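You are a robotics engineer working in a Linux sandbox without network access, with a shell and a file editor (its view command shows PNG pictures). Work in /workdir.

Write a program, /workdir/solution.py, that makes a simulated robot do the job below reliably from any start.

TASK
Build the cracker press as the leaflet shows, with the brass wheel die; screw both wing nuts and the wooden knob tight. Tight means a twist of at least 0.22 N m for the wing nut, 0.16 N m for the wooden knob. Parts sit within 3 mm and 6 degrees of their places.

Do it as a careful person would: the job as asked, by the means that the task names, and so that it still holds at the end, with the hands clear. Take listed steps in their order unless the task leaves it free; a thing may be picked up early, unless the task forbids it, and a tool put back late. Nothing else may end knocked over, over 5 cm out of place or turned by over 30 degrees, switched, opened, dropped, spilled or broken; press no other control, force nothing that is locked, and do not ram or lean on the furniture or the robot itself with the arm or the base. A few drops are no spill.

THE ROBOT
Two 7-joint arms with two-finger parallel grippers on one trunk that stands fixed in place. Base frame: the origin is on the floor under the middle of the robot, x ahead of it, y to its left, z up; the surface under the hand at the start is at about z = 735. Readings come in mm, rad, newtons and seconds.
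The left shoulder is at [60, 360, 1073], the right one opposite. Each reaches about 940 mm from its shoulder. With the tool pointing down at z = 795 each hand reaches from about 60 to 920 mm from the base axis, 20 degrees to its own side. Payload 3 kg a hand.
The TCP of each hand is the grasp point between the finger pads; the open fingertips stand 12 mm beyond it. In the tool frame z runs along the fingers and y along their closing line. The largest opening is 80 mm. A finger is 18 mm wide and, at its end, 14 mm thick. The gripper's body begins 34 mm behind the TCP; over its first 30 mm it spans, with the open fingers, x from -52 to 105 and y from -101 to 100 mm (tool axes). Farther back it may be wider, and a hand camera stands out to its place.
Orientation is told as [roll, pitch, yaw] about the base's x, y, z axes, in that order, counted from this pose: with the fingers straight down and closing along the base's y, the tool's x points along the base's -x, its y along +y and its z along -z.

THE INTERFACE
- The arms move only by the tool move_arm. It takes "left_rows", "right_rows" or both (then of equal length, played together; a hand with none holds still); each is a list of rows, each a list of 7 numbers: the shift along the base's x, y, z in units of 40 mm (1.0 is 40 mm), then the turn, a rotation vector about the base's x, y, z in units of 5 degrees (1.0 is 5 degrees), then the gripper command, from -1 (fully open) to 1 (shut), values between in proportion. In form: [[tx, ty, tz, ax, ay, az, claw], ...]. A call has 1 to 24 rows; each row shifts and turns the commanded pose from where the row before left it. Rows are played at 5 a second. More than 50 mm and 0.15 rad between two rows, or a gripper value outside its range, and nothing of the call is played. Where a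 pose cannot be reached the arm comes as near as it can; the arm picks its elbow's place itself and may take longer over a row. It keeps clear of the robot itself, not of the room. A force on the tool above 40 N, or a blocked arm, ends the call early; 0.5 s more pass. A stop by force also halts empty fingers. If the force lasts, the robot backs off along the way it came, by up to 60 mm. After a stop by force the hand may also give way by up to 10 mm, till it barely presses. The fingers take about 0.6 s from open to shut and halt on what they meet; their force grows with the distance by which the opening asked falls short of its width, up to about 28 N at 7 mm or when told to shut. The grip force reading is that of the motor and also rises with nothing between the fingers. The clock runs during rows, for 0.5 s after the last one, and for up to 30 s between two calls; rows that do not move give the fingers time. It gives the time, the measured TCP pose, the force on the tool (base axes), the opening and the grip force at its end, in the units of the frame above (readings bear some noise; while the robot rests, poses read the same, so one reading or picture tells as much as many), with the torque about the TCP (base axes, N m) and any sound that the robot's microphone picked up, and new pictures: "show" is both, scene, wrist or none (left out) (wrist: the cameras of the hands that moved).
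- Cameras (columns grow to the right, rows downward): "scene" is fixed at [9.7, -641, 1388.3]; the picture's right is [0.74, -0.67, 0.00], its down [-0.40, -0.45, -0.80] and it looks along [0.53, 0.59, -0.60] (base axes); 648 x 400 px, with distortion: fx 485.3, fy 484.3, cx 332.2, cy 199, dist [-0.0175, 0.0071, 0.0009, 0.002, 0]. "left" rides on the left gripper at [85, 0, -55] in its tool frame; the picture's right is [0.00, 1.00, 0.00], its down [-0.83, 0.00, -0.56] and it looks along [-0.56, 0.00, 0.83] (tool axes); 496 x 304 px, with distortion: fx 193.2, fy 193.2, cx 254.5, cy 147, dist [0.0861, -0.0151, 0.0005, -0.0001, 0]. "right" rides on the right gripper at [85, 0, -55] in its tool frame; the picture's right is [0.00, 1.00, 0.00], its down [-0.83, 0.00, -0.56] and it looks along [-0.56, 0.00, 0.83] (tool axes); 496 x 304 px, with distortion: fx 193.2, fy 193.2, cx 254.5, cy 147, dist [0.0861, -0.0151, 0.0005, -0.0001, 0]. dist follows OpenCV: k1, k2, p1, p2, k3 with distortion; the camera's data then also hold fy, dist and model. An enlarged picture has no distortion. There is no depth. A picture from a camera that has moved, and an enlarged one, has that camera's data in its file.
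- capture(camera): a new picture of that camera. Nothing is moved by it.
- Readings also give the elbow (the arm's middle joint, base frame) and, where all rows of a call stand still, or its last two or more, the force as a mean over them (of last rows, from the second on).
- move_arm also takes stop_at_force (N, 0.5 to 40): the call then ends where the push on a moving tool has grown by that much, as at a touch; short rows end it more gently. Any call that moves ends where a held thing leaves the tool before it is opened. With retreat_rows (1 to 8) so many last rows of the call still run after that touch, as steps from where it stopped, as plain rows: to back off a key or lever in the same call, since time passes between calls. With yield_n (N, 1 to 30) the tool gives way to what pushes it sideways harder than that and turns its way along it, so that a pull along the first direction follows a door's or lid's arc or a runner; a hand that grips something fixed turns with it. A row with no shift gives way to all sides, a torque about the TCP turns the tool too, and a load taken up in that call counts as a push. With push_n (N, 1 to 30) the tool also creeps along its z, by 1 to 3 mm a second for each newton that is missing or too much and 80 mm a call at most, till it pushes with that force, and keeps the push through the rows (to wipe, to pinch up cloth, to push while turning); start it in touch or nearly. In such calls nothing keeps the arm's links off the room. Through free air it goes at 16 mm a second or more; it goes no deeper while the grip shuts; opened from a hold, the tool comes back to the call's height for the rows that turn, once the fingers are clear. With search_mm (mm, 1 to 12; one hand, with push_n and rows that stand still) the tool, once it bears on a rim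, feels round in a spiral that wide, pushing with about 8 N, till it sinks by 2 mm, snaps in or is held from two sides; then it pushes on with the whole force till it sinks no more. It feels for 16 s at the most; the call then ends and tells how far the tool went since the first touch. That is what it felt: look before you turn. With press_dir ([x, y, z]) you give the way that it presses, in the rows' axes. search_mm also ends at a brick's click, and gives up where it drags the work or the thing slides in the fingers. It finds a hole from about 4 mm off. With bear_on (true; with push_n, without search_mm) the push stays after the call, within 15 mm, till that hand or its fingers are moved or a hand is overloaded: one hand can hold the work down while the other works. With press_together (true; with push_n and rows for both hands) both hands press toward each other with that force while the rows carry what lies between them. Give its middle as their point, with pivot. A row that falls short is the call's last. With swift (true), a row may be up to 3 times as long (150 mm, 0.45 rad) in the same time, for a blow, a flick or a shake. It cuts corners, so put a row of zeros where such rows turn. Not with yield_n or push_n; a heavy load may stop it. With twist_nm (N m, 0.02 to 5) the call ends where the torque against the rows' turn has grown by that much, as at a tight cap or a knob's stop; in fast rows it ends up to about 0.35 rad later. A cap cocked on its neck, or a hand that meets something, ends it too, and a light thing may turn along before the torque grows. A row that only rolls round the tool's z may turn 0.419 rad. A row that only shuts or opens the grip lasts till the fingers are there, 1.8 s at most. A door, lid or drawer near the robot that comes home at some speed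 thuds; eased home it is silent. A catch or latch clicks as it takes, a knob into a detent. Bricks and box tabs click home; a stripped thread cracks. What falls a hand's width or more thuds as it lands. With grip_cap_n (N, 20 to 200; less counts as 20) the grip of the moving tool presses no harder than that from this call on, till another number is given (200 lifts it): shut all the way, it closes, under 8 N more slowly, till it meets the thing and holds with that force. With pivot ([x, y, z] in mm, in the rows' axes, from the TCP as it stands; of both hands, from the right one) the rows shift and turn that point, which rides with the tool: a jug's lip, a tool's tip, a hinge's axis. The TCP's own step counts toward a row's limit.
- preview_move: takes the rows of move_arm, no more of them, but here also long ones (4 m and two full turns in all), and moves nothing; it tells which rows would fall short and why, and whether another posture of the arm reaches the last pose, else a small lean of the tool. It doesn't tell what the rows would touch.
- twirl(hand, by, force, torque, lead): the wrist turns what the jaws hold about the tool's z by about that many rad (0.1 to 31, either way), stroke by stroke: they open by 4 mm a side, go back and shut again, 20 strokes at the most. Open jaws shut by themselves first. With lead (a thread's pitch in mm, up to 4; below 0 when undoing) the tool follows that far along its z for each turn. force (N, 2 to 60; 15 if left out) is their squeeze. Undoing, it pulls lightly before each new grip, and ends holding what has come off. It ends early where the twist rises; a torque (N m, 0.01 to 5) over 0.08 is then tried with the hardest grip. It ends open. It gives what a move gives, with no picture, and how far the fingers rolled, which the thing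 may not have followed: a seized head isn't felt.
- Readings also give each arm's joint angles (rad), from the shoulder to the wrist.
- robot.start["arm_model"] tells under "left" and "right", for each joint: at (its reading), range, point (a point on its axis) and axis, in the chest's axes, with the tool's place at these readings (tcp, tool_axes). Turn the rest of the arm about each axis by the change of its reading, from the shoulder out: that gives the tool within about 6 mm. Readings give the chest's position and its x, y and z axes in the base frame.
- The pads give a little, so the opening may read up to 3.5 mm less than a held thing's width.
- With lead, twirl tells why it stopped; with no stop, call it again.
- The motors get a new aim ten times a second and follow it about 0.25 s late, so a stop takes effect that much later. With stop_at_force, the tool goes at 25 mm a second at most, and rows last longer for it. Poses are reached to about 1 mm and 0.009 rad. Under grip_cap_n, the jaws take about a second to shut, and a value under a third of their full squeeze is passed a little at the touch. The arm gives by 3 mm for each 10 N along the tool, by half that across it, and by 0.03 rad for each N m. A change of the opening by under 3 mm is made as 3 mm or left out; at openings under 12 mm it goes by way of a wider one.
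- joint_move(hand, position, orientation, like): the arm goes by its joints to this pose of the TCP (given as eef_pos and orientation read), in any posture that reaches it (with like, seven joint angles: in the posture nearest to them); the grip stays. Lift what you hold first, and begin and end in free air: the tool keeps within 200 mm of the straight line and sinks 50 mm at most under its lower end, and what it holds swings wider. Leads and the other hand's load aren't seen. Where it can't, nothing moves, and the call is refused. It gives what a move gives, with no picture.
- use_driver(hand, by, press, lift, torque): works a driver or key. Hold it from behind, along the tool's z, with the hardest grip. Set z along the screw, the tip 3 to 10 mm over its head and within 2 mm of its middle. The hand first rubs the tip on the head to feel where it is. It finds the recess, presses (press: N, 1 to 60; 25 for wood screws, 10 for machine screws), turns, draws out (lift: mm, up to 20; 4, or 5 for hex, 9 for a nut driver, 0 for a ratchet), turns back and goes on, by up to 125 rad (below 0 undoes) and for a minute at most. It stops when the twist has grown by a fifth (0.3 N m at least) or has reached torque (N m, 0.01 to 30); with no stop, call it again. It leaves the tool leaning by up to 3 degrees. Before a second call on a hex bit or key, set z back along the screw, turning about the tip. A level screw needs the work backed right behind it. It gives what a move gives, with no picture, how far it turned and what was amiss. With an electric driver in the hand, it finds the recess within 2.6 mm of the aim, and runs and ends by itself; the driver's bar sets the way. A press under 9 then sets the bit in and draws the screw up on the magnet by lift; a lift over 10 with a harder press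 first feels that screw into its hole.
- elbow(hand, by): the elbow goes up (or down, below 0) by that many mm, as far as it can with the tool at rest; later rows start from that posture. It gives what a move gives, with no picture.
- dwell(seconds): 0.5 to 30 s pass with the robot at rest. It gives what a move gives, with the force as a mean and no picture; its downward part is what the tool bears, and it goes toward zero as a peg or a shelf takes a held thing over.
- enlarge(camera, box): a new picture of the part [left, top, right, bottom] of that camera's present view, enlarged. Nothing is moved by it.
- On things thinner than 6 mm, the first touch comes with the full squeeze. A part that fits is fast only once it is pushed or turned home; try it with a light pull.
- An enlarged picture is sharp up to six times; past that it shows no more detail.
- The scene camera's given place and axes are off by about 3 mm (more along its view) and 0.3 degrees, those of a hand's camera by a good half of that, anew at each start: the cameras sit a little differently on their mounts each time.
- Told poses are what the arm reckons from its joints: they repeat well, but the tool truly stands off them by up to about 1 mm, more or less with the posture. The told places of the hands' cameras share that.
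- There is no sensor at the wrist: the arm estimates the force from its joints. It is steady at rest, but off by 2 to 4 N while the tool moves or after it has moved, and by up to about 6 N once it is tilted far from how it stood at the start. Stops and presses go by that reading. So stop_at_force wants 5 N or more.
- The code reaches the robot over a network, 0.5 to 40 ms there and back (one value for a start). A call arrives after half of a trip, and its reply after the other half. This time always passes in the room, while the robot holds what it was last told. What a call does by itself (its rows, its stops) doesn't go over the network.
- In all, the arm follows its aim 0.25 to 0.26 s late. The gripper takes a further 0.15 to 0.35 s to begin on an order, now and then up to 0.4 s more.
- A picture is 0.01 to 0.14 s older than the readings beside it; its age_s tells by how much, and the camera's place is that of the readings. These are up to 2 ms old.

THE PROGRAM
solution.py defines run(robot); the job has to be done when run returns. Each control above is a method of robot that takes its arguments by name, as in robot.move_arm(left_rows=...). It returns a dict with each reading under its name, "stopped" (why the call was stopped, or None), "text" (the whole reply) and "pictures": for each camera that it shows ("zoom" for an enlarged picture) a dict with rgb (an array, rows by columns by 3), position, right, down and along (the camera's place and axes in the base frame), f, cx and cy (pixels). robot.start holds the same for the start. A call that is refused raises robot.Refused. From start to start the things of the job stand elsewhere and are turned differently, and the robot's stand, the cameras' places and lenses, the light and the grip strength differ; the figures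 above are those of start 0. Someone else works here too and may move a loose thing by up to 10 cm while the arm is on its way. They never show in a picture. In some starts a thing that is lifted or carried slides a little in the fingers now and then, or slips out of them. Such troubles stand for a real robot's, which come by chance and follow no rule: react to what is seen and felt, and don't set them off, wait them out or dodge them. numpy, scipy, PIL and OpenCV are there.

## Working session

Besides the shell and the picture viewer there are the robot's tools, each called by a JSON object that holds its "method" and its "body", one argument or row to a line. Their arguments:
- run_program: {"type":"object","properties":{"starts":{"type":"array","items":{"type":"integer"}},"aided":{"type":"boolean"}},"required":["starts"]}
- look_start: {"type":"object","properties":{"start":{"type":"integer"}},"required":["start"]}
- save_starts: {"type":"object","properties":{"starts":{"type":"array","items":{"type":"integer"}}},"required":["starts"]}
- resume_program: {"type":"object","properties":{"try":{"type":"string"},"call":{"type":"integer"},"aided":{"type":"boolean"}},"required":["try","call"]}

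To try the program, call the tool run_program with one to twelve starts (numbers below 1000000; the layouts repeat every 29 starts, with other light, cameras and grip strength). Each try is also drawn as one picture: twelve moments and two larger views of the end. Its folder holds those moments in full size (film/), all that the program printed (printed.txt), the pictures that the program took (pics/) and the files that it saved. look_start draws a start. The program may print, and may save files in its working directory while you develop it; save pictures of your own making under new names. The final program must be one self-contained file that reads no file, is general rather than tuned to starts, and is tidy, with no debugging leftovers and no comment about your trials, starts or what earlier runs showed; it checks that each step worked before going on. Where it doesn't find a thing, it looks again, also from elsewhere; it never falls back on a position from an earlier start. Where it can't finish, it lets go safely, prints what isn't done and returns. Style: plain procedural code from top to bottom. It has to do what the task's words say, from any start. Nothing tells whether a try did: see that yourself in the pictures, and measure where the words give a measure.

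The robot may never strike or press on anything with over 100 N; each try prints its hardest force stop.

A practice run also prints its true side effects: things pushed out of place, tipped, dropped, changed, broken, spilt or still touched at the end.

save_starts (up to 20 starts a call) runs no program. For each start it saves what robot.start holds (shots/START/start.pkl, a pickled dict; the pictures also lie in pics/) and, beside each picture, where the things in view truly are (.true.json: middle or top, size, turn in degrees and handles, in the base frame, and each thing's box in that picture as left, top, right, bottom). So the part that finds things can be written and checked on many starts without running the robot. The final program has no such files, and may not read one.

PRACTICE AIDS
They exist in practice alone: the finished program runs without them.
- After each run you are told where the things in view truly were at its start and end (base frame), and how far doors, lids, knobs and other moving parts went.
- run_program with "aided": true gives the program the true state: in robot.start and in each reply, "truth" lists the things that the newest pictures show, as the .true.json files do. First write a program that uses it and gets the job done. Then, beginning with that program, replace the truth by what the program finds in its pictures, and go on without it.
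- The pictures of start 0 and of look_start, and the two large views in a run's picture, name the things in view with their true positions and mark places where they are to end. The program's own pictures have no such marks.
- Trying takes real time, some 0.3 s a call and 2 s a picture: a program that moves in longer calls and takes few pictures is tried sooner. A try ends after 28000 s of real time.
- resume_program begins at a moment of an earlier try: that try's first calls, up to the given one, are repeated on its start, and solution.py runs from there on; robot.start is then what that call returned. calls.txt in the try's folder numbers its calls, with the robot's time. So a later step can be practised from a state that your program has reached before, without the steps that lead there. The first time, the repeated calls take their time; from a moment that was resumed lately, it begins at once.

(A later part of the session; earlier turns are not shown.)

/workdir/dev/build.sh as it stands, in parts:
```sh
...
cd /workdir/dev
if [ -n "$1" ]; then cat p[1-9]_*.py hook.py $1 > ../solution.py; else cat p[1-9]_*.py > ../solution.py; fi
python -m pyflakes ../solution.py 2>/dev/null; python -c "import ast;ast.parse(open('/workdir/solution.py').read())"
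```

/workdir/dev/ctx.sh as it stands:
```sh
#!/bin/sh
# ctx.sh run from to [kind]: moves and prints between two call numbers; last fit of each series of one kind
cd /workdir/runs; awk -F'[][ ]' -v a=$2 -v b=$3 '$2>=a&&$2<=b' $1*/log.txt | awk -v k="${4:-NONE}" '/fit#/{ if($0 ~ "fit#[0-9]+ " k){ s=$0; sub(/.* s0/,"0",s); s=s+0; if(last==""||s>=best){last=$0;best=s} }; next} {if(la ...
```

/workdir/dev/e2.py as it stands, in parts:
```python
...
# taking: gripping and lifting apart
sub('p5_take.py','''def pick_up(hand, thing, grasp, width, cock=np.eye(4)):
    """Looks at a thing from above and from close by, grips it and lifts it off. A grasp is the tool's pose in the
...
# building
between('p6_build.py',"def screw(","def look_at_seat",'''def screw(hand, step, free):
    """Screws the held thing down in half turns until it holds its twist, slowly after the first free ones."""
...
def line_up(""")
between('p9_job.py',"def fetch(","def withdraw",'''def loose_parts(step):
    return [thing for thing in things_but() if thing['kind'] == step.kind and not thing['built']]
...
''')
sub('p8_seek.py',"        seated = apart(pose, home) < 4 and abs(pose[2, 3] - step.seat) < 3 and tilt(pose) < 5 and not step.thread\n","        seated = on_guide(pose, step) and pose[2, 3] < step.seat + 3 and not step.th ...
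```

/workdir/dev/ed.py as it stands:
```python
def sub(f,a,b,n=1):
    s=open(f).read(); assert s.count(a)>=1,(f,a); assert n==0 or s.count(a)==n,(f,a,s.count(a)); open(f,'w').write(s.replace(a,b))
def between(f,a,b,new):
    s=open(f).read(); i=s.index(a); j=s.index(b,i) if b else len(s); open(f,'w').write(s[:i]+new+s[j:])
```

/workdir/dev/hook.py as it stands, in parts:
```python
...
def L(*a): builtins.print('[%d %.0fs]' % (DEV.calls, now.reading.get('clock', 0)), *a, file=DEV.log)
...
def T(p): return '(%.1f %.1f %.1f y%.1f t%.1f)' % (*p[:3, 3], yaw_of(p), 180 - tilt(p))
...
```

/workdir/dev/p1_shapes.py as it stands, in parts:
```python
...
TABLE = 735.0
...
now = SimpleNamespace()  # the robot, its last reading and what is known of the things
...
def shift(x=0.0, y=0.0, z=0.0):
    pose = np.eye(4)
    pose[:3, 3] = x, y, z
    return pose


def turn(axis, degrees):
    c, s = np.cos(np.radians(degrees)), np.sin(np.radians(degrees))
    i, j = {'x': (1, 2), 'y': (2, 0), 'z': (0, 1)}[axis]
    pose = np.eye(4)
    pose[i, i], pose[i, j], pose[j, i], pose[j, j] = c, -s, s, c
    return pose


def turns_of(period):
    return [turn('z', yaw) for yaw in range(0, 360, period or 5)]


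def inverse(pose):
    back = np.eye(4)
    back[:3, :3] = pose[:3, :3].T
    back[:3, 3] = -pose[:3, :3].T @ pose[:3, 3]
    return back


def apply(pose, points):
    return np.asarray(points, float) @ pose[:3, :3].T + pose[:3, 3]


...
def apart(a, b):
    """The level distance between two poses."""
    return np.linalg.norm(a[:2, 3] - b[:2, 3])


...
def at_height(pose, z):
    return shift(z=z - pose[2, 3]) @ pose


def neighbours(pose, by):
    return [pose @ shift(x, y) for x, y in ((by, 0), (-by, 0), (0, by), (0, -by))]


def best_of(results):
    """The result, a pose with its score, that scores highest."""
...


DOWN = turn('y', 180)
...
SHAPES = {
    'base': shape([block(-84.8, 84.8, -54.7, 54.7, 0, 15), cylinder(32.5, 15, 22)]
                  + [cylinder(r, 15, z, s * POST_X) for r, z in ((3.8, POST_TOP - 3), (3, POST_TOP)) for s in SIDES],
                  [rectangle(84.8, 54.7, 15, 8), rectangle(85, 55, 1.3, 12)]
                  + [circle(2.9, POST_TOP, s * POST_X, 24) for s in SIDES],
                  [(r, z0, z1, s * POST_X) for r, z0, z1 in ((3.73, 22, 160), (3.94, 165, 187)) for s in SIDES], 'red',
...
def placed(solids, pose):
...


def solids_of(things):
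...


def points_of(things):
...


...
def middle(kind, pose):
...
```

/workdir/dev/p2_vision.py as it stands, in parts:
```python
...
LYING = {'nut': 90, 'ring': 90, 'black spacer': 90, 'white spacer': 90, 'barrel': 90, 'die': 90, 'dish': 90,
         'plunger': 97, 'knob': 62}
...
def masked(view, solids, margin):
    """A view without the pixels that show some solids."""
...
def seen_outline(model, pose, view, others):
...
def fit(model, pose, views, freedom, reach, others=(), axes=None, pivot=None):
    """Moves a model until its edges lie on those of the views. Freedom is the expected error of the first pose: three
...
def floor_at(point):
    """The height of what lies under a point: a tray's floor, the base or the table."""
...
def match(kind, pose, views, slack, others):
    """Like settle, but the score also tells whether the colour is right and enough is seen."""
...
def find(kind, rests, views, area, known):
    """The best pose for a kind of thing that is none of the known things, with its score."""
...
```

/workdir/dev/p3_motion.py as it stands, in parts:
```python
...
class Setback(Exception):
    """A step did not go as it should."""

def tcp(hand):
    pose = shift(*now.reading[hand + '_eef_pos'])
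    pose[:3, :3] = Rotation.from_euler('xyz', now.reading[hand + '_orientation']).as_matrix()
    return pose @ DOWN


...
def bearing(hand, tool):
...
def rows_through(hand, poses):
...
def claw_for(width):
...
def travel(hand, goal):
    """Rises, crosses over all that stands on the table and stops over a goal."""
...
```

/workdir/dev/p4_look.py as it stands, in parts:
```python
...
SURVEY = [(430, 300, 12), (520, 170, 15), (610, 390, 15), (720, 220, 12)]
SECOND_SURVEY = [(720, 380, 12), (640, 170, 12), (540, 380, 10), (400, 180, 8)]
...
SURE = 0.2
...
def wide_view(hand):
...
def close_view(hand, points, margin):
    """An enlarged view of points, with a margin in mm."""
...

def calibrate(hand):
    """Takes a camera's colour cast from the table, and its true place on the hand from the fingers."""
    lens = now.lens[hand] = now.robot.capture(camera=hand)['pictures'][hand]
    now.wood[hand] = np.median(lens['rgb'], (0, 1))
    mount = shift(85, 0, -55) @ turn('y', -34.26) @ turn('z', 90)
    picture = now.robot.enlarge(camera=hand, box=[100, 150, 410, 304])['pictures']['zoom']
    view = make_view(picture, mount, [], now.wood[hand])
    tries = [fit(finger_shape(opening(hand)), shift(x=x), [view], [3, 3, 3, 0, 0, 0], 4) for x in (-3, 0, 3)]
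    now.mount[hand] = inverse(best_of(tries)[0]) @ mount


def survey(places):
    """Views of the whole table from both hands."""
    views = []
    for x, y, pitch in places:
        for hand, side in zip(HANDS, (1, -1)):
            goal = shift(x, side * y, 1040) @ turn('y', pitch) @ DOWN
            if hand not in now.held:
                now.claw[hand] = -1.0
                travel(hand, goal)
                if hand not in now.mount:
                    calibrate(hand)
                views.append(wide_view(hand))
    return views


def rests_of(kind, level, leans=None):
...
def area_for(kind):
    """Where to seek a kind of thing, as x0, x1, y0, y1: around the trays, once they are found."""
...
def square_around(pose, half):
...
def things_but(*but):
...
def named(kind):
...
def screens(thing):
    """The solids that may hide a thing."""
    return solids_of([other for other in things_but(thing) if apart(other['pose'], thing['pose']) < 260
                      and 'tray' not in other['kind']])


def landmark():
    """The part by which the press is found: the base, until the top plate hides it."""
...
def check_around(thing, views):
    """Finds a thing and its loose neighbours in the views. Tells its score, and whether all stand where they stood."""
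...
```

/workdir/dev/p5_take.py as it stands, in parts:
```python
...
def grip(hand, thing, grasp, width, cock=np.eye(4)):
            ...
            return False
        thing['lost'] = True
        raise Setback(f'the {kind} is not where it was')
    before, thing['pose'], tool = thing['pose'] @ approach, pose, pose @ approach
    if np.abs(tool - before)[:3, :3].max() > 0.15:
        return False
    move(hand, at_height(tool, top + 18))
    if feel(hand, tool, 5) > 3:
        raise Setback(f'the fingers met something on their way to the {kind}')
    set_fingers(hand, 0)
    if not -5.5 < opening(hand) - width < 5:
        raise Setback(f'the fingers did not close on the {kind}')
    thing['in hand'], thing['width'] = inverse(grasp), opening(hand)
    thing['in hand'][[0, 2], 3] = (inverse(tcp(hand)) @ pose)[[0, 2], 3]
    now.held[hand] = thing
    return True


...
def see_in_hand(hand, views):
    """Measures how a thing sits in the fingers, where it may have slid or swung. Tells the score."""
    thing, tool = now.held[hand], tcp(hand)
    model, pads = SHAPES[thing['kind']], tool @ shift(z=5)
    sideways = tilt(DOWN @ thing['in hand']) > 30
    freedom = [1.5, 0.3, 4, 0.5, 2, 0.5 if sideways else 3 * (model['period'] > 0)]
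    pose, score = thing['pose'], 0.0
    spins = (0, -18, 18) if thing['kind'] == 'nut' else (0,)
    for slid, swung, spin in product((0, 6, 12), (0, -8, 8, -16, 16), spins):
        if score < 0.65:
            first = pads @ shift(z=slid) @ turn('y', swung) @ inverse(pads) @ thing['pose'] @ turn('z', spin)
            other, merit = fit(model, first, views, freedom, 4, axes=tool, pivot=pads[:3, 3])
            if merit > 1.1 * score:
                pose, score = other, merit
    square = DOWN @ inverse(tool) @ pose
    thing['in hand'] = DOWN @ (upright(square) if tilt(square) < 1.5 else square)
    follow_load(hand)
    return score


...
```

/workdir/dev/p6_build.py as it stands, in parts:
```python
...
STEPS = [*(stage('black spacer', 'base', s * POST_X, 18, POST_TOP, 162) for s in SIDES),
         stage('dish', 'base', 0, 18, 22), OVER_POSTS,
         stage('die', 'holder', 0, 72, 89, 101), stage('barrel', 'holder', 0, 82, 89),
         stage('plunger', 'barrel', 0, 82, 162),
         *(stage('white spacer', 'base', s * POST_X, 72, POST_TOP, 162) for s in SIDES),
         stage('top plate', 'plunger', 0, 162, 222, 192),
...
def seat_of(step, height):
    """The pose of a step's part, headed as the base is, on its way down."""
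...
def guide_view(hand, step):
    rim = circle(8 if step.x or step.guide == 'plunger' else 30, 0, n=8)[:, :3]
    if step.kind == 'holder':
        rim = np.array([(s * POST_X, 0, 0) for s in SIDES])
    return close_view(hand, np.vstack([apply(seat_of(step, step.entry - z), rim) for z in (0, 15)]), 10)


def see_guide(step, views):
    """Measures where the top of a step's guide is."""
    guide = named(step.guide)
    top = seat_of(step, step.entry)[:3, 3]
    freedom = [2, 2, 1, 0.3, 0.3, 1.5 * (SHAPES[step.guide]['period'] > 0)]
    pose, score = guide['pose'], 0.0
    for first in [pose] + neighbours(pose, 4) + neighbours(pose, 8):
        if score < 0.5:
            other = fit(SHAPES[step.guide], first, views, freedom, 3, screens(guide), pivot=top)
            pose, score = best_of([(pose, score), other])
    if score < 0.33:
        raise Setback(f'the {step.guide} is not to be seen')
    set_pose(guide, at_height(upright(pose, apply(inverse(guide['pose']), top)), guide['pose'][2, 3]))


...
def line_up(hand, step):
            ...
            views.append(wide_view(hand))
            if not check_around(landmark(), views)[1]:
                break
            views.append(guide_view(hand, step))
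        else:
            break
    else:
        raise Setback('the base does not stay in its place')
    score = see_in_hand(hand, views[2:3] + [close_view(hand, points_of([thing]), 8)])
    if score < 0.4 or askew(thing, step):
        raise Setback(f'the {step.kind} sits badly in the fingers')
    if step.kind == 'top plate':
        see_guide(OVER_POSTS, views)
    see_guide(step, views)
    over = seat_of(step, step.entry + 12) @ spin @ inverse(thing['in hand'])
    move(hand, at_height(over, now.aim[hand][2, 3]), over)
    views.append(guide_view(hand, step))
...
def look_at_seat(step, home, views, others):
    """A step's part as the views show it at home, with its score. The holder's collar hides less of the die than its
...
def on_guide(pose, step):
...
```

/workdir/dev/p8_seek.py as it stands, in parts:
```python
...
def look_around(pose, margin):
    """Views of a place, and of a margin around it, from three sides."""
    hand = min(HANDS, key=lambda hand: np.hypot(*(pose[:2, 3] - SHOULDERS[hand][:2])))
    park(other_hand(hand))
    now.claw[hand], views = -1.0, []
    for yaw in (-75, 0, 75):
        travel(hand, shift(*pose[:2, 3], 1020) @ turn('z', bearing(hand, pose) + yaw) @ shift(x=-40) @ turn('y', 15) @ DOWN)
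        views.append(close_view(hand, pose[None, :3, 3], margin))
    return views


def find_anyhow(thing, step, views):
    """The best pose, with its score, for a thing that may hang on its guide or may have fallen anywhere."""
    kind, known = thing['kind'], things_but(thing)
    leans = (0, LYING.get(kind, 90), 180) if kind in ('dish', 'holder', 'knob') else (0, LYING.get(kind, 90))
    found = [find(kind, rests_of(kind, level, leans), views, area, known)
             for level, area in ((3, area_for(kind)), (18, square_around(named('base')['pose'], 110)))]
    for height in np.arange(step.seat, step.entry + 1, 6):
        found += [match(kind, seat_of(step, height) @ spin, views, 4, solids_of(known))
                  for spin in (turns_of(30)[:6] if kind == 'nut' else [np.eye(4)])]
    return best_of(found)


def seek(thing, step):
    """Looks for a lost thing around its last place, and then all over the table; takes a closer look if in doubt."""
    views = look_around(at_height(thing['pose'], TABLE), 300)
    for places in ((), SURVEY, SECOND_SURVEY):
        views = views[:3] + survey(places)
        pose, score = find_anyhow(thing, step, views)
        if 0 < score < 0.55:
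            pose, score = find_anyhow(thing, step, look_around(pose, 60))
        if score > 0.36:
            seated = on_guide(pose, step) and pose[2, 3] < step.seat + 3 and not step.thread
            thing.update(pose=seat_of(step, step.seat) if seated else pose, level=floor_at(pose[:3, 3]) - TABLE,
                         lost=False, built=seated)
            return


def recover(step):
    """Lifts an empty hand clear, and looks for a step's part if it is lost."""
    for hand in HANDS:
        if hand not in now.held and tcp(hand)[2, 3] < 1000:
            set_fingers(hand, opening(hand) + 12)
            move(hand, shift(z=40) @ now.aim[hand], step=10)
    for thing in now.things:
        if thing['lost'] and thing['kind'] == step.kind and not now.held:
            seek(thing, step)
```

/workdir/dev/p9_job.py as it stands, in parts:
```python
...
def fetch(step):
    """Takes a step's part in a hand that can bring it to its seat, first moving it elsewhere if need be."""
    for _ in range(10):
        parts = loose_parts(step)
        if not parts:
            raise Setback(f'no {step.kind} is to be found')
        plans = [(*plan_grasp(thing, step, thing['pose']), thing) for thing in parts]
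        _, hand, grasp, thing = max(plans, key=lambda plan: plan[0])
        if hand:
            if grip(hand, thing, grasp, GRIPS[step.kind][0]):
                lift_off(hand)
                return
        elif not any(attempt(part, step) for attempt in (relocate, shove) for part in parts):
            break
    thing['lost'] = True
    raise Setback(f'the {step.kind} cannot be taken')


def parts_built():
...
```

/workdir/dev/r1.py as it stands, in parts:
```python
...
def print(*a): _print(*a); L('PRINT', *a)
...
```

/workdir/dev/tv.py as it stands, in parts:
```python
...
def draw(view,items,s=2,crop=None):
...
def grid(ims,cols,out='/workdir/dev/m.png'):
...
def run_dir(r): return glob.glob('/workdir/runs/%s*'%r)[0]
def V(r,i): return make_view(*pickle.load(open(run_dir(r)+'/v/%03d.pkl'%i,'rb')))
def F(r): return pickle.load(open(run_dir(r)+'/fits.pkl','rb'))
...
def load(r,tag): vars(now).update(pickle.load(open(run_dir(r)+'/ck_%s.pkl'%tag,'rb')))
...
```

```bash
cd /workdir/runs; for d in 0[123]*_start*; do [ -f $d/log.txt ] && grep -B3 -h "PRINT.*slipped" $d/log.txt | awk -v d=$d '/ mv /{prev=cur; cur=$0} /slipped/{print d, substr(cur,1,75), "|", $4,$5}'; done | sed 's/   */ /g'; echo; grep -h "sits badly" 0*/log.txt | wc -l; cd ../dev; ./ctx.sh 030_start7 205 262 plunger 160 | grep -v "find\|^\[2[456][0-9].* mv" | cut -c1-200 | head -60
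```

```text
024_start0 [147 780s] mv l 5 (591.0 -49.7 958.0 y-57.3 t0.3) w0.0 F [ 1.4 1.9 -1.9 | nut: the
024_start0 [181 846s] mv l 5 (592.6 -47.6 957.5 y-56.6 t0.3) w0.0 F [ 0.8 1.3 -1.4 | nut: the
024_start0 [298 1091s] mv l 5 (594.8 -50.2 962.1 y-48.1 t0.1) w0.0 F [ 0.8 0.9 -2. | nut: the
028_start12 [133 259s] mv l 12 (631.2 241.5 926.4 y12.6 t23.9) w0.8 F [0.6 2.2 1.1] | dish: the
028_start12 [244 457s] mv r 4 (688.4 -197.9 794.4 y-10.3 t0.2) w32.8 F [-0.8 -0.3 -0 | die: the
028_start5 [258 380s] mv r 4 (608.1 -326.2 785.8 y-54.8 t22.3) w16.1 F [-1.2 1.1 - | nut: the
029_start11 [304 465s] mv r 23 (556.7 -283.3 864.6 y-68.3 t46.0) w15.6 F [ 0.7 0.8 | nut: the
029_start7 [346 546s] mv r 13 (525.7 -192.6 887.3 y46.5 t0.2) w0.0 F [-1. 1.3 -1. | nut: the
029_start7 [602 988s] mv r 4 (578.7 -68.0 797.0 y-10.0 t0.5) w0.0 F [ 0.2 1.4 -0.1 | knob: the
030_start15 [57 126s] mv l 20 (542.1 356.7 890.1 y-45.1 t0.3) w0.0 F [ 0. 0.7 -2.2 | black spacer:
030_start15 [202 364s] mv r 13 (696.2 -8.8 873.1 y48.9 t0.1) w0.0 F [ 0.7 0. -0.3] | die: the
030_start7 [36 81s] mv r 22 (606.2 -16.8 944.1 y34.4 t0.4) w0.0 F [-0.1 0.5 -0.2] | black spacer:
030_start7 [613 1079s] mv r 4 (578.5 -466.0 803.5 y35.0 t0.1) w36.6 F [ 0.4 0.2 -0 | knob: the

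8
[205 345s]    mv r 1 (728.9 -340.1 858.1 y36.8 t0.1) w9.8 q7 -34   
[206 346s]    mv r 4 (728.3 -340.0 887.7 y36.8 t0.1) w6.6 q7 -34 {25}  
[207 351s]    mv r 20 (653.6 -89.0 1058.6 y134.3 t0.2) w6.5 q7 -105   
[210 354s]    mv r 12 (696.0 -84.7 1059.0 y59.8 t0.2) w6.5 q7 -33   
[213 354s] fit#359 plunger [79, 81] (690.3 -94.6 928.1 h60.3 t6.1) moved [-5.1  0.2  3.1] s0.54 err [-1.  -3.2 14.7] yaw 150 tilt 0
[214 357s]    mv r 6 (680.2 -112.2 1038.4 y59.8 t0.2) w6.5 q7 -35   
[216 358s]    mv r 2 (679.7 -112.2 1031.5 y60.3 t0.2) w6.5 q7 -36   
[217 363s]    mv r 22 (681.0 -111.9 963.8 y60.3 t0.5) w6.5 q7 -35 {12} STOP the force on the tool changed by as much as was asked; the commanded p 
[218 380s]    mv r 2 (680.5 -111.8 962.7 y60.8 t0.2) w6.6 q7 -36 {'push_n': 8, 'search_mm': 4}  
[218 380s] 
[219 382s]    mv r 8 (680.2 -111.5 962.8 y60.3 t0.7) w6.6 q7 -35 {12} STOP the force on the tool changed by as much as was asked; the commanded p 
[220 399s]    mv r 2 (680.5 -112.6 962.5 y59.0 t0.4) w6.7 q7 -34 {'push_n': 8, 'search_mm': 4}  
[220 399s] 
[221 401s]    mv r 8 (679.3 -113.3 1033.6 y60.0 t0.2) w6.6 q7 -36   
[221 401s] PRINT plunger: the plunger does not go on
[222 404s]    mv r 14 (653.1 -88.0 1071.6 y134.8 t0.3) w6.6 q7 -105   
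[225 408s]    mv r 12 (698.1 -82.0 1072.0 y60.3 t0.3) w6.6 q7 -34   
[228 408s] fit#392 plunger [85, 87] (697.9 -84.6 929.5 h63.0 t0.3) moved [ 1.1 -0.7  1.1] s0.52 err [ 0.6 -0.3  7.5] yaw 165 tilt 2
[229 411s]    mv r 7 (680.1 -111.5 1040.1 y58.1 t1.5) w6.6 q7 -34   
[231 412s]    mv r 2 (680.6 -110.1 1032.1 y57.5 t1.9) w6.6 q7 -34   
[232 417s]    mv r 22 (681.6 -110.2 966.2 y57.6 t2.0) w6.6 q7 -33 {12} STOP the force on the tool changed by as much as was asked; the commanded p 
[233 434s]    mv r 2 (680.0 -110.7 965.1 y57.3 t1.9) w6.6 q7 -33 {'push_n': 8, 'search_mm': 4}  
[233 434s] 
[234 436s]    mv r 9 (680.1 -111.3 964.9 y57.8 t2.2) w6.6 q7 -33 {12} STOP the force on the tool changed by as much as was asked; the commanded p 
[235 453s]    mv r 2 (681.3 -111.6 963.6 y58.6 t2.3) w6.6 q7 -34 {'push_n': 8, 'search_mm': 4}  
[235 453s] 
[236 455s]    mv r 8 (680.2 -111.9 1036.6 y57.6 t1.8) w6.6 q7 -34   
[236 455s] PRINT plunger: the plunger does not go on
[236 455s] plan_put right -> ((10.8), '(578.3 -67.1 735.0 h105.0 t0.0)') cpu 0.3
[237 458s]    mv r 9 (577.4 -64.6 1029.7 y102.2 t1.6) w6.6 q7 -71   
[238 461s]    mv r 14 (578.0 -64.2 881.6 y102.6 t1.5) w6.6 q7 -68   
[239 462s]    mv r 9 (578.7 -64.0 881.6 y102.6 t1.6) w6.6 q7 -68 {7.0} STOP the force on the tool changed by as much as was asked; the commanded p 
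[243 466s] fit#399 plunger [89] (576.8 -67.1 737.2 h111.7 t0.0) moved [0.4 1.4 2.2] s0.68 err [-0.2 -1.1  2.2] yaw -151 tilt 0
[245 467s] fit#403 plunger [90] (576.7 -66.8 736.9 h118.4 t0.0) moved [-0.5  0.   1.9] s0.77 err [-0.3 -0.8  1.9] yaw -151 tilt 0
[256 480s] fit#424 plunger [93, 95] (697.2 -82.0 941.7 h60.6 t0.4) moved [ 0.3 -0.4  0.7] s0.71 err [-0.2 -0.3 -0.3] yaw 150 tilt 0
```

```bash
cd /workdir/dev; cat > t.py <<'EOF'
from tv import *
load('030_start15','fail'); step=STEPS[4]; th=named('die'); known=things_but(th)
for ids in ((75,76,77),(78,79,80)):
    views=[V('030_start15',i) for i in ids]
    p,s=look_at_seat(step,seat_of(step,step.seat),views,solids_of(known)); print(ids,p[:3,3],s)
ims=[draw(V('030_start15',i),[(SHAPES['die'],p)],1) for i in (75,78,79,80)]
grid(ims,2)
EOF
python t.py; grep -h "look_at_seat" ../runs/030*/log.txt | awk '{print $NF, $(NF-2)}' | tr -d '()' | awk '{printf "%s ",$2}'; echo; ./ctx.sh 030_start0 235 275 "top plate" 170 | grep -v "find"; grep "fit#" ../runs/030_start0/log.txt | awk -F'[][ ]' '$2>=240&&$2<=252' | grep "plunger\|base" | cut -c1-170
```

```text
(75, 76, 77) [697.38  -8.73 807.05] 0.5841721554531543
(78, 79, 80) [696.13  -8.34 806.84] 0.56897995907744
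np.float640.89 np.float640.89 np.float640.85 np.float640.74 np.float640.51 np.float640.68 np.float640.53 np.float640.84 np.float640.84 np.float640.94 np.float640.65 np.float640.58 np.float640.85 np.float640.77 np.float640.91 np.float640.87 np.float640.88 np.float640.81 np.float640.93 np.float640.92 np.float640.85 np.float640.68 np.float640.49 np.float640.68 np.float640.52 np.float640.76 np.float640.79 np.float640.96 np.float640.74 np.float640.53 np.float640.8 np.float640.86 np.float640.89 np.float640.88 np.float640.92 np.float640.83 np.float640.67 np.float640.36 np.float640.53 np.float640.82 np.float640.83 np.float640.94 np.float640.81 np.float640.63 np.float640.86 np.float640.88 
[235 354s]    mv l 4 (706.5 224.4 791.6 y-82.8 t14.2) w51.8 q7 -62 {25}  
[236 358s]    mv l 18 (506.2 6.1 994.4 y-157.6 t0.2) w51.8 q7 -111   
[239 360s]    mv l 7 (571.6 -151.3 993.8 y-157.5 t0.2) w51.8 q7 -99   
[242 360s] fit#348 top plate [96, 98] (571.2 -151.3 976.7 h22.5 t0.3) moved [-0.3 -0.1 -0.1] s0.91 err [ 0.2 -0.3 -0.3] yaw -158 tilt 1
[243 364s]    mv l 10 (540.3 -72.2 985.8 y-157.5 t0.2) w51.8 q7 -101   
[245 365s]    mv l 2 (548.5 -69.2 978.4 y-157.6 t0.5) w51.8 q7 -101   
[246 367s]    mv l 11 (548.6 -69.6 974.0 y-157.6 t0.4) w51.8 q7 -101 {12} STOP the force on the tool changed by as much as was asked; the commanded p 
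[247 384s]    mv l 2 (548.7 -70.3 973.7 y-157.9 t0.1) w51.8 q7 -101 {'push_n': 8, 'search_mm': 4}  
[247 384s] 
[248 385s]    mv l 10 (548.9 -70.6 973.7 y-157.8 t0.2) w51.8 q7 -101 {12} STOP the force on the tool changed by as much as was asked; the commanded p 
[249 402s]    mv l 2 (547.1 -70.5 973.7 y-158.6 t0.3) w51.8 q7 -102 {'push_n': 8, 'search_mm': 4}  
[249 402s] 
[250 404s]    mv l 14 (547.2 -70.6 973.8 y-157.8 t0.3) w51.8 q7 -101 {12} STOP the force on the tool changed by as much as was asked; the commanded p 
[251 421s]    mv l 2 (546.5 -70.4 973.6 y-158.8 t0.3) w51.8 q7 -102 {'push_n': 8, 'search_mm': 4}  
[251 421s] 
[252 422s]    mv l 14 (546.7 -70.0 973.7 y-157.8 t0.3) w51.8 q7 -101 {12} STOP the force on the tool changed by as much as was asked; the commanded p 
[253 439s]    mv l 2 (545.9 -69.5 973.7 y-157.3 t0.2) w51.8 q7 -101 {'push_n': 8, 'search_mm': 4}  
[253 439s] 
[254 440s]    mv l 3 (545.8 -68.3 981.4 y-157.8 t0.1) w51.8 q7 -102   
[254 440s] PRINT top plate: the top plate does not go on
[255 442s]    mv l 5 (516.5 9.4 994.6 y-157.9 t0.5) w51.8 q7 -111   
[258 444s]    mv l 7 (580.6 -148.1 994.2 y-157.6 t0.4) w51.8 q7 -99   
[261 444s] fit#372 top plate [102, 104] (580.0 -148.1 977.3 h22.3 t0.8) moved [-0.3 -0.  -0.1] s0.91 err [ 0.1 -0.1 -0.7] yaw -158 tilt 1
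[262 448s]    mv l 10 (540.0 -72.4 986.3 y-157.6 t0.2) w51.8 q7 -102   
[264 449s]    mv l 2 (539.3 -71.8 978.8 y-157.6 t0.2) w51.8 q7 -101   
[265 450s]    mv l 2 (540.5 -72.5 979.2 y-157.6 t0.2) w51.8 q7 -101   
[266 453s]    mv l 11 (540.5 -72.2 948.2 y-157.6 t0.2) w51.8 q7 -100 {12}  
[267 454s]    mv l 2 (539.4 -70.7 948.2 y-157.9 t0.2) w51.8 q7 -100   
[268 456s]    mv l 9 (538.9 -71.5 927.9 y-157.9 t0.2) w51.8 q7 -99 {12}  
[269 457s]    mv l 1 (539.0 -71.6 928.0 y-157.9 t0.2) w63.8 q7 -99   
[270 458s]    mv l 5 (538.6 -71.1 977.5 y-157.9 t0.3) w63.8 q7 -101   
[271 458s] fit#383 top plate [106] (538.5 -71.8 896.8 h21.9 t0.0) moved [-1.   0.6 -0.2] s0.94 err [ 0.5  0.2 -0.2] yaw -158 tilt 0
[271 458s] look_at_seat -> ('(538.5 -71.8 896.8 h21.9 t0.0)', (0.94)) cpu 0.0
[271 458s] ==== checkpoint 9 real 1244
[272 464s]    mv l 24 (459.6 430.6 1029.8 y-0.1 t0.2) w63.8 q7 -17   
[273 467s]    mv r 14 (476.7 -356.8 912.7 y90.1 t0.5) w29.3 q7 -90   
[275 470s]    mv r 9 (475.9 -356.5 799.4 y90.0 t0.2) w29.3 q7 -87   
[240 360s] fit#338 base [94, 95, 96] (538.6 -71.3 735.3 h22.0 t0.0) moved [0.3 0.3 0.1] s0.74 err [0.6 0.7 0.8] yaw -158 tilt 0
[240 360s] fit#339 base [94, 95, 96] (538.6 -71.3 735.1 h22.0 t0.0) moved [-0.  -0.   0.1] s0.73 err [0.6 0.7 0.6] yaw -158 tilt 0
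[240 360s] fit#340 base [94, 95, 96] (544.3 -70.3 736.4 h24.9 t0.0) moved [-2.1 -1.   1.2] s0.26 err [6.3 1.7 1.9] yaw -158 tilt 0
[240 360s] fit#341 base [94, 95, 96] (544.4 -70.7 735.0 h25.8 t0.0) moved [-0.  -0.4  0. ] s0.22 err [6.4 1.3 0.5] yaw -158 tilt 0
[240 360s] fit#342 base [94, 95, 96] (531.7 -76.7 733.0 h24.5 t0.0) moved [-0.1 -2.1 -2.2] s0.36 err [-6.3 -4.7 -1.5] yaw -158 tilt 0
[240 360s] fit#343 base [94, 95, 96] (531.7 -76.7 735.0 h24.6 t0.0) moved [-0.1  0.  -0. ] s0.35 err [-6.3 -4.7  0.5] yaw -158 tilt 0
[240 360s] fit#344 base [94, 95, 96] (534.6 -65.9 735.6 h20.8 t0.0) moved [-1.4 -1.2  0.5] s0.32 err [-3.4  6.1  1.1] yaw -158 tilt 0
[240 360s] fit#345 base [94, 95, 96] (534.6 -66.0 735.1 h20.7 t0.0) moved [-0.  -0.1  0.1] s0.32 err [-3.4  6.   0.6] yaw -158 tilt 0
[240 360s] fit#346 base [94, 95, 96] (541.8 -77.8 735.2 h23.4 t0.0) moved [0.8 1.  0. ] s0.26 err [ 3.8 -5.8  0.7] yaw -158 tilt 0
[240 360s] fit#347 base [94, 95, 96] (541.8 -77.7 735.0 h23.5 t0.0) moved [0.  0.1 0. ] s0.26 err [ 3.8 -5.7  0.5] yaw -158 tilt 0
[242 360s] fit#349 base [94, 95, 96, 97] (538.7 -71.4 735.0 h22.3 t0.1) moved [ 0.3  0.3 -0.1] s0.70 err [0.6 0.5 0.5] yaw -158 tilt 0
[242 360s] fit#350 plunger [94, 95, 96, 97] (539.8 -72.8 817.2 h114.8 t0.0) moved [ 0.4 -0.6  0.2] s0.58 err [-0.2  0.2  0.2] yaw -68 tilt 0
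[244 364s] fit#351 plunger [94, 95, 96, 97, 99] (539.8 -72.8 817.0 h115.2 t0.0) moved [0. 0. 0.] s0.35 err [-0.1  0.2 -0. ] yaw -68 tilt 0
[244 364s] fit#352 plunger [94, 95, 96, 97, 99] (536.1 -71.6 817.0 h115.4 t0.1) moved [-2.1 -2.4 -0. ] s0.21 err [-3.9  1.5 -0. ] yaw -68 tilt 0
[244 364s] fit#353 plunger [94, 95, 96, 97, 99] (539.8 -72.8 817.0 h115.2 t0.1) moved [-1.7  3.7 -0. ] s0.35 err [-0.1  0.2 -0. ] yaw -68 tilt 0
[244 364s] fit#354 plunger [94, 95, 96, 97, 99] (539.9 -72.8 817.0 h115.2 t0.0) moved [ 3.7  1.7 -0. ] s0.36 err [-0.1  0.2 -0. ] yaw -68 tilt 0
[244 364s] fit#355 plunger [94, 95, 96, 97, 99] (539.8 -72.8 817.0 h115.2 t0.1) moved [-3.7 -1.7 -0. ] s0.35 err [-0.1  0.2 -0. ] yaw -68 tilt 0
[244 364s] fit#356 plunger [94, 95, 96, 97, 99] (537.2 -64.2 816.8 h114.5 t0.1) moved [ 0.7  1.3 -0.2] s0.18 err [-2.8  8.7 -0.2] yaw -68 tilt 0
[244 364s] fit#357 plunger [94, 95, 96, 97, 99] (543.3 -81.1 816.8 h115.0 t0.0) moved [ 0.1 -1.  -0.2] s0.12 err [ 3.3 -8.  -0.2] yaw -68 tilt 0
[244 364s] fit#358 plunger [94, 95, 96, 97, 99] (530.6 -76.9 817.0 h114.9 t0.1) moved [-2.  -0.7  0. ] s0.18 err [-9.4 -3.8  0. ] yaw -68 tilt 0
[244 364s] fit#359 plunger [94, 95, 96, 97, 99] (547.0 -69.1 817.3 h114.3 t0.5) moved [-0.1  0.4  0.3] s0.39 err [7.6 3.8 0.3] yaw -68 tilt 0
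```

View /workdir/dev/m.png

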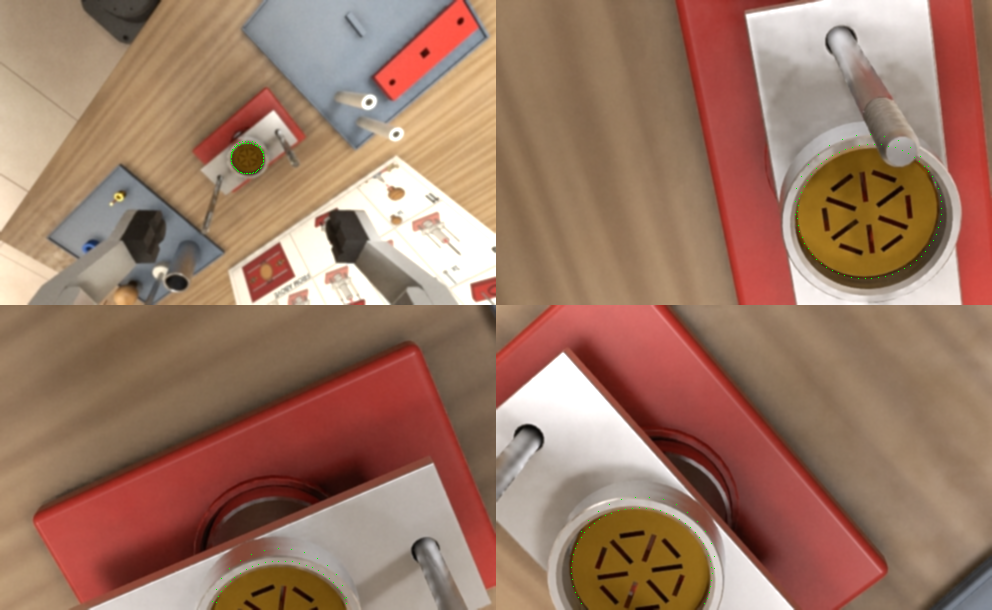

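```bash
cd /workdir/dev; cat > t.py <<'EOF'
from tv import *
r='030_start0'; f=F(r)[351]; views=[V(r,i) for i in f['views']]
held=[s for s in f['others'] if s[1][2,3]>950]; rest=[s for s in f['others'] if s[1][2,3]<=950]; print(len(held),len(rest))
cams=[pickle.load(open(run_dir(r)+'/v/%03d.pkl'%i,'rb'))[1] for i in f['views']]
mv=[masked(v,placed(held,c@inverse(cams[-1])),2) for v,c in zip(views,cams)]
m=SHAPES['plunger']
for name,vs,o in (('old',views,f['others']),('new',mv,rest)):
    print(name,[ (p[:2,3].round(1),round(s,2)) for p,s in [fit(m,q,vs,f['freedom'],3,o,pivot=f['pivot']) for q in [f['pose']]+neighbours(f['pose'],8)]])
    print([len(seen_outline(m,f['pose'],v,o)) for v in vs])
grid([draw(v,[(m,f['pose'],rest)],1) for v in (mv[1],mv[3],mv[4])],2)
EOF
python t.py
```

```text
1 18
old [(array([539.8, -72.8]), np.float64(0.35)), (array([537.2, -64.2]), np.float64(0.18)), (array([543.3, -81.1]), np.float64(0.12)), (array([530.6, -76.9]), np.float64(0.18)), (array([547. , -69.1]), np.float64(0.39))]
[16, 7, 18, 11, 0]
new [(array([539.8, -72.8]), np.float64(0.58)), (array([535.7, -63.8]), np.float64(0.21)), (array([544.5, -80.3]), np.float64(0.2)), (array([530.3, -75.8]), np.float64(0.27)), (array([548.1, -69.4]), np.float64(0.19))]
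[69, 60, 69, 62, 0]
```

View /workdir/dev/m.png

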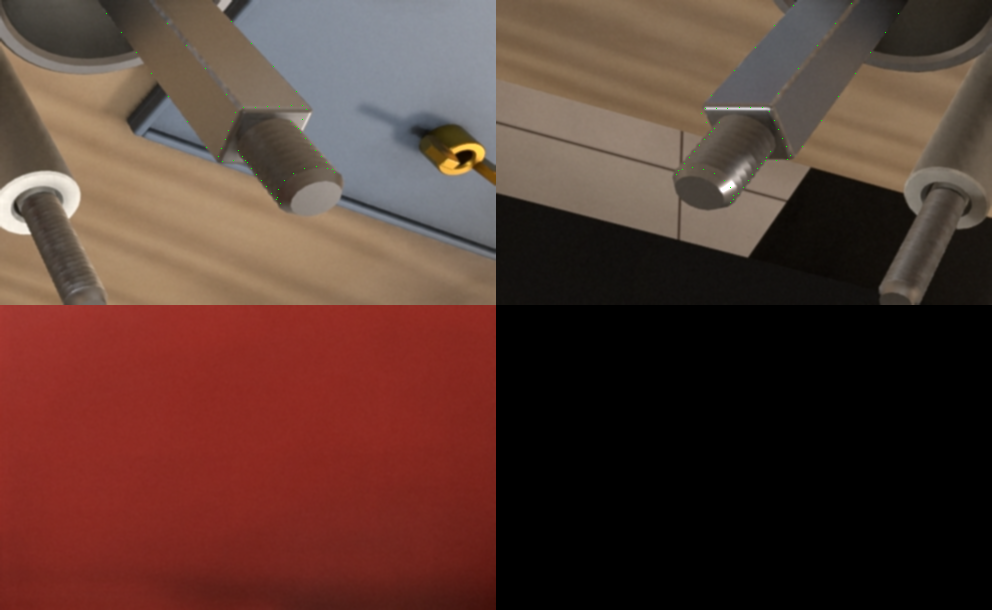

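```bash
cd /workdir/dev; cat > e.py <<'EOF'
from ed import *
sub('p4_look.py','''def calibrate(hand):''','''def past_load(view):
    """A view, just taken, without what the hands hold."""
    return masked(view, solids_of(now.held.values()), 2)


def calibrate(hand):''')
sub('p4_look.py','''    return solids_of([other for other in things_but(thing) if apart(other['pose'], thing['pose']) < 260
                      and 'tray' not in other['kind']])''','''    return solids_of([other for other in things_but(thing, *now.held.values())
                      if apart(other['pose'], thing['pose']) < 260 and 'tray' not in other['kind']])''')
sub('p6_build.py','''    return close_view(hand, np.vstack([apply(seat_of(step, step.entry - z), rim) for z in (0, 15)]), 10)''',
'''    return past_load(close_view(hand, np.vstack([apply(seat_of(step, step.entry - z), rim) for z in (0, 15)]), 10))''')
sub('p6_build.py','''            views.append(wide_view(hand))
            if not check_around(landmark(), views)[1]:''','''            overview = wide_view(hand)
            views.append(past_load(overview))
            if not check_around(landmark(), views)[1]:''')
sub('p6_build.py',"views[2:3] + [close_view(hand, points_of([thing]), 8)]","[overview, close_view(hand, points_of([thing]), 8)]")
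sub('p6_build.py','''            pose, score = best_of([(pose, score), other])
''','''            pose, score = other if other[1] > 1.2 * score else (pose, score)
''')
sub('p5_take.py',"product((0, 6, 12), ","product(range(0, 25, 6), ")
# lose helper
sub('p3_motion.py','''def tcp(hand):''','''def lost(thing, why):
    """Notes that a thing has to be sought anew. Gives the setback to raise."""
    thing['lost'] = True
    return Setback(f'the {thing["kind"]} {why}')


def tcp(hand):''')
sub('p3_motion.py','''            thing['lost'] = True
            raise Setback(f'the {thing["kind"]} slipped out of the fingers')''','''            raise lost(thing, 'slipped out of the fingers')''')
sub('p5_take.py','''        thing['lost'] = True
        raise Setback(f'the {kind} is not where it was')''','''        raise lost(thing, 'is not where it was')''')
sub('p5_take.py',"raise Setback(f'the fingers met something on their way to the {kind}')","raise lost(thing, 'is not free for the fingers to pass')")
sub('p5_take.py',"raise Setback(f'the fingers did not close on the {kind}')","raise lost(thing, 'is not between the fingers')")
sub('p6_build.py','''                thing['lost'] = True
                raise Setback(f'the {hand} hand was stopped: {stopped}')''','''                raise lost(thing, f'could not be turned: {stopped}')''')
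sub('p6_build.py','''                    thing['lost'] = True
                    raise Setback(f'the {step.kind} jams before it is down')''','''                    raise lost(thing, 'jams before it is down')''')
sub('p6_build.py','''    thing['lost'] = True
    raise Setback(f'the {step.kind} does not get tight')''','''    raise lost(thing, 'does not get tight')''')
sub('p6_build.py','''        thing['lost'] = True
        raise Setback(f'the {step.kind} is not on its seat')''','''        raise lost(thing, 'is not on its seat')''')
sub('p9_job.py','''    thing['lost'] = True
    raise Setback(f'the {step.kind} cannot be taken')''','''    raise lost(thing, 'cannot be taken')''')
between('p8_seek.py','def find_anyhow(','def recover(','''def find_anyhow(thing, step, views):
    """The best pose, with its score, for a thing that may have fallen onto its seat, its guide or anywhere else."""
    kind, known = thing['kind'], things_but(thing)
    found = [look_at_seat(step, seat_of(step, step.seat), views, solids_of(known))]
    if found[0][1] < 0.45 or step.thread:
        leans = (0, LYING.get(kind, 90), 180) if kind in ('dish', 'holder', 'knob') else (0, LYING.get(kind, 90))
        found += [find(kind, rests_of(kind, level, leans), views, area, known)
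                  for level, area in ((3, area_for(kind)), (18, square_around(named('base')['pose'], 110)))]
        for height in np.arange(step.seat + 6, step.entry + 1, 6) if kind != 'die' else ():
            found += [match(kind, seat_of(step, height) @ spin, views, 4, solids_of(known))
                      for spin in (turns_of(30)[:6] if kind == 'nut' else [np.eye(4)])]
    return best_of(found)


def seek(thing, step):
    """Looks for a lost thing around its last place, and then all over the table; takes a closer look if in doubt. A
    doubtful find is good enough in the end, since a thing is looked at again before it is gripped."""
    views, best = look_around(at_height(thing['pose'], TABLE), 300), (None, 0.0)
    for places in ((), SURVEY, SECOND_SURVEY):
        if best[1] < 0.36:
            pose, score = find_anyhow(thing, step, views + survey(places))
            if 0 < score < 0.55:
                pose, score = find_anyhow(thing, step, look_around(shift(*middle(step.kind, pose)), 70))
            best = best_of([best, (pose, score)])
    pose, score = best
    if score > SURE:
        seated = score > 0.36 and on_guide(pose, step) and pose[2, 3] < step.seat + 3 and not step.thread
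        thing.update(pose=seat_of(step, step.seat) if seated else pose, level=floor_at(pose[:3, 3]) - TABLE,
                     lost=False, built=seated)


''')
sub('p8_seek.py','''        travel(hand, shift(*pose[:2, 3], 1020) @ turn('z', bearing(hand, pose) + yaw) @ shift(x=-40) @ turn('y', 15) @ DOWN)''',
'''        above = at_height(shift(*pose[:3, 3]), 1020) @ turn('z', bearing(hand, pose) + yaw)
        travel(hand, above @ shift(x=-40) @ turn('y', 15) @ DOWN)''')
EOF
python e.py
cat > drops.py <<'EOF'
# practice only: opens the fingers at a random moment of a carry, to try the recovery
DROP = SimpleNamespace(p=0.6, fuse=None, done=set(), rng=np.random.default_rng(int(os.getcwd().split('start')[-1].split('_')[0]) + 1000))
_lift_off = lift_off
def lift_off(hand):
    key = (parts_built(), now.held[hand]['kind']); DROP.fuse = None
    if key not in DROP.done:
        DROP.done.add(key)
        if DROP.rng.random() < DROP.p: DROP.fuse = 2 + int(DROP.rng.exponential(20))
    _lift_off(hand)
_play = play
def play(hand, poses, **options):
    if hand not in now.held: DROP.fuse = None if not now.held else DROP.fuse
    if hand in now.held and DROP.fuse is not None and 'push_n' not in options:
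        if DROP.fuse < len(poses):
            k, DROP.fuse, thing = DROP.fuse, None, now.held[hand]
            poses = (poses + poses[-1:] * 4)[:k + 4]
            if k > 20: _play(hand, poses[:k - 4]); poses, k = poses[k - 4:], 4
            rows = rows_through(hand, poses)
            for row in rows[k:]: row[6] = claw_for(thing['width'] + 9)
            L('TEST DROP', thing['kind'], T(poses[k]))
            now.reading = now.robot.move_arm(**{hand + '_rows': rows}); now.aim[hand] = tcp(hand)
            return _play(hand, [now.aim[hand]])
        DROP.fuse -= len(poses)
    return _play(hand, poses, **options)
EOF
cat drops.py r1.py > r3.py; sed -i 's/^if \[ -n "$1" \]/if [ -n "$1" ]/' build.sh; ./build.sh r3.py
```

```text
(no output)
```

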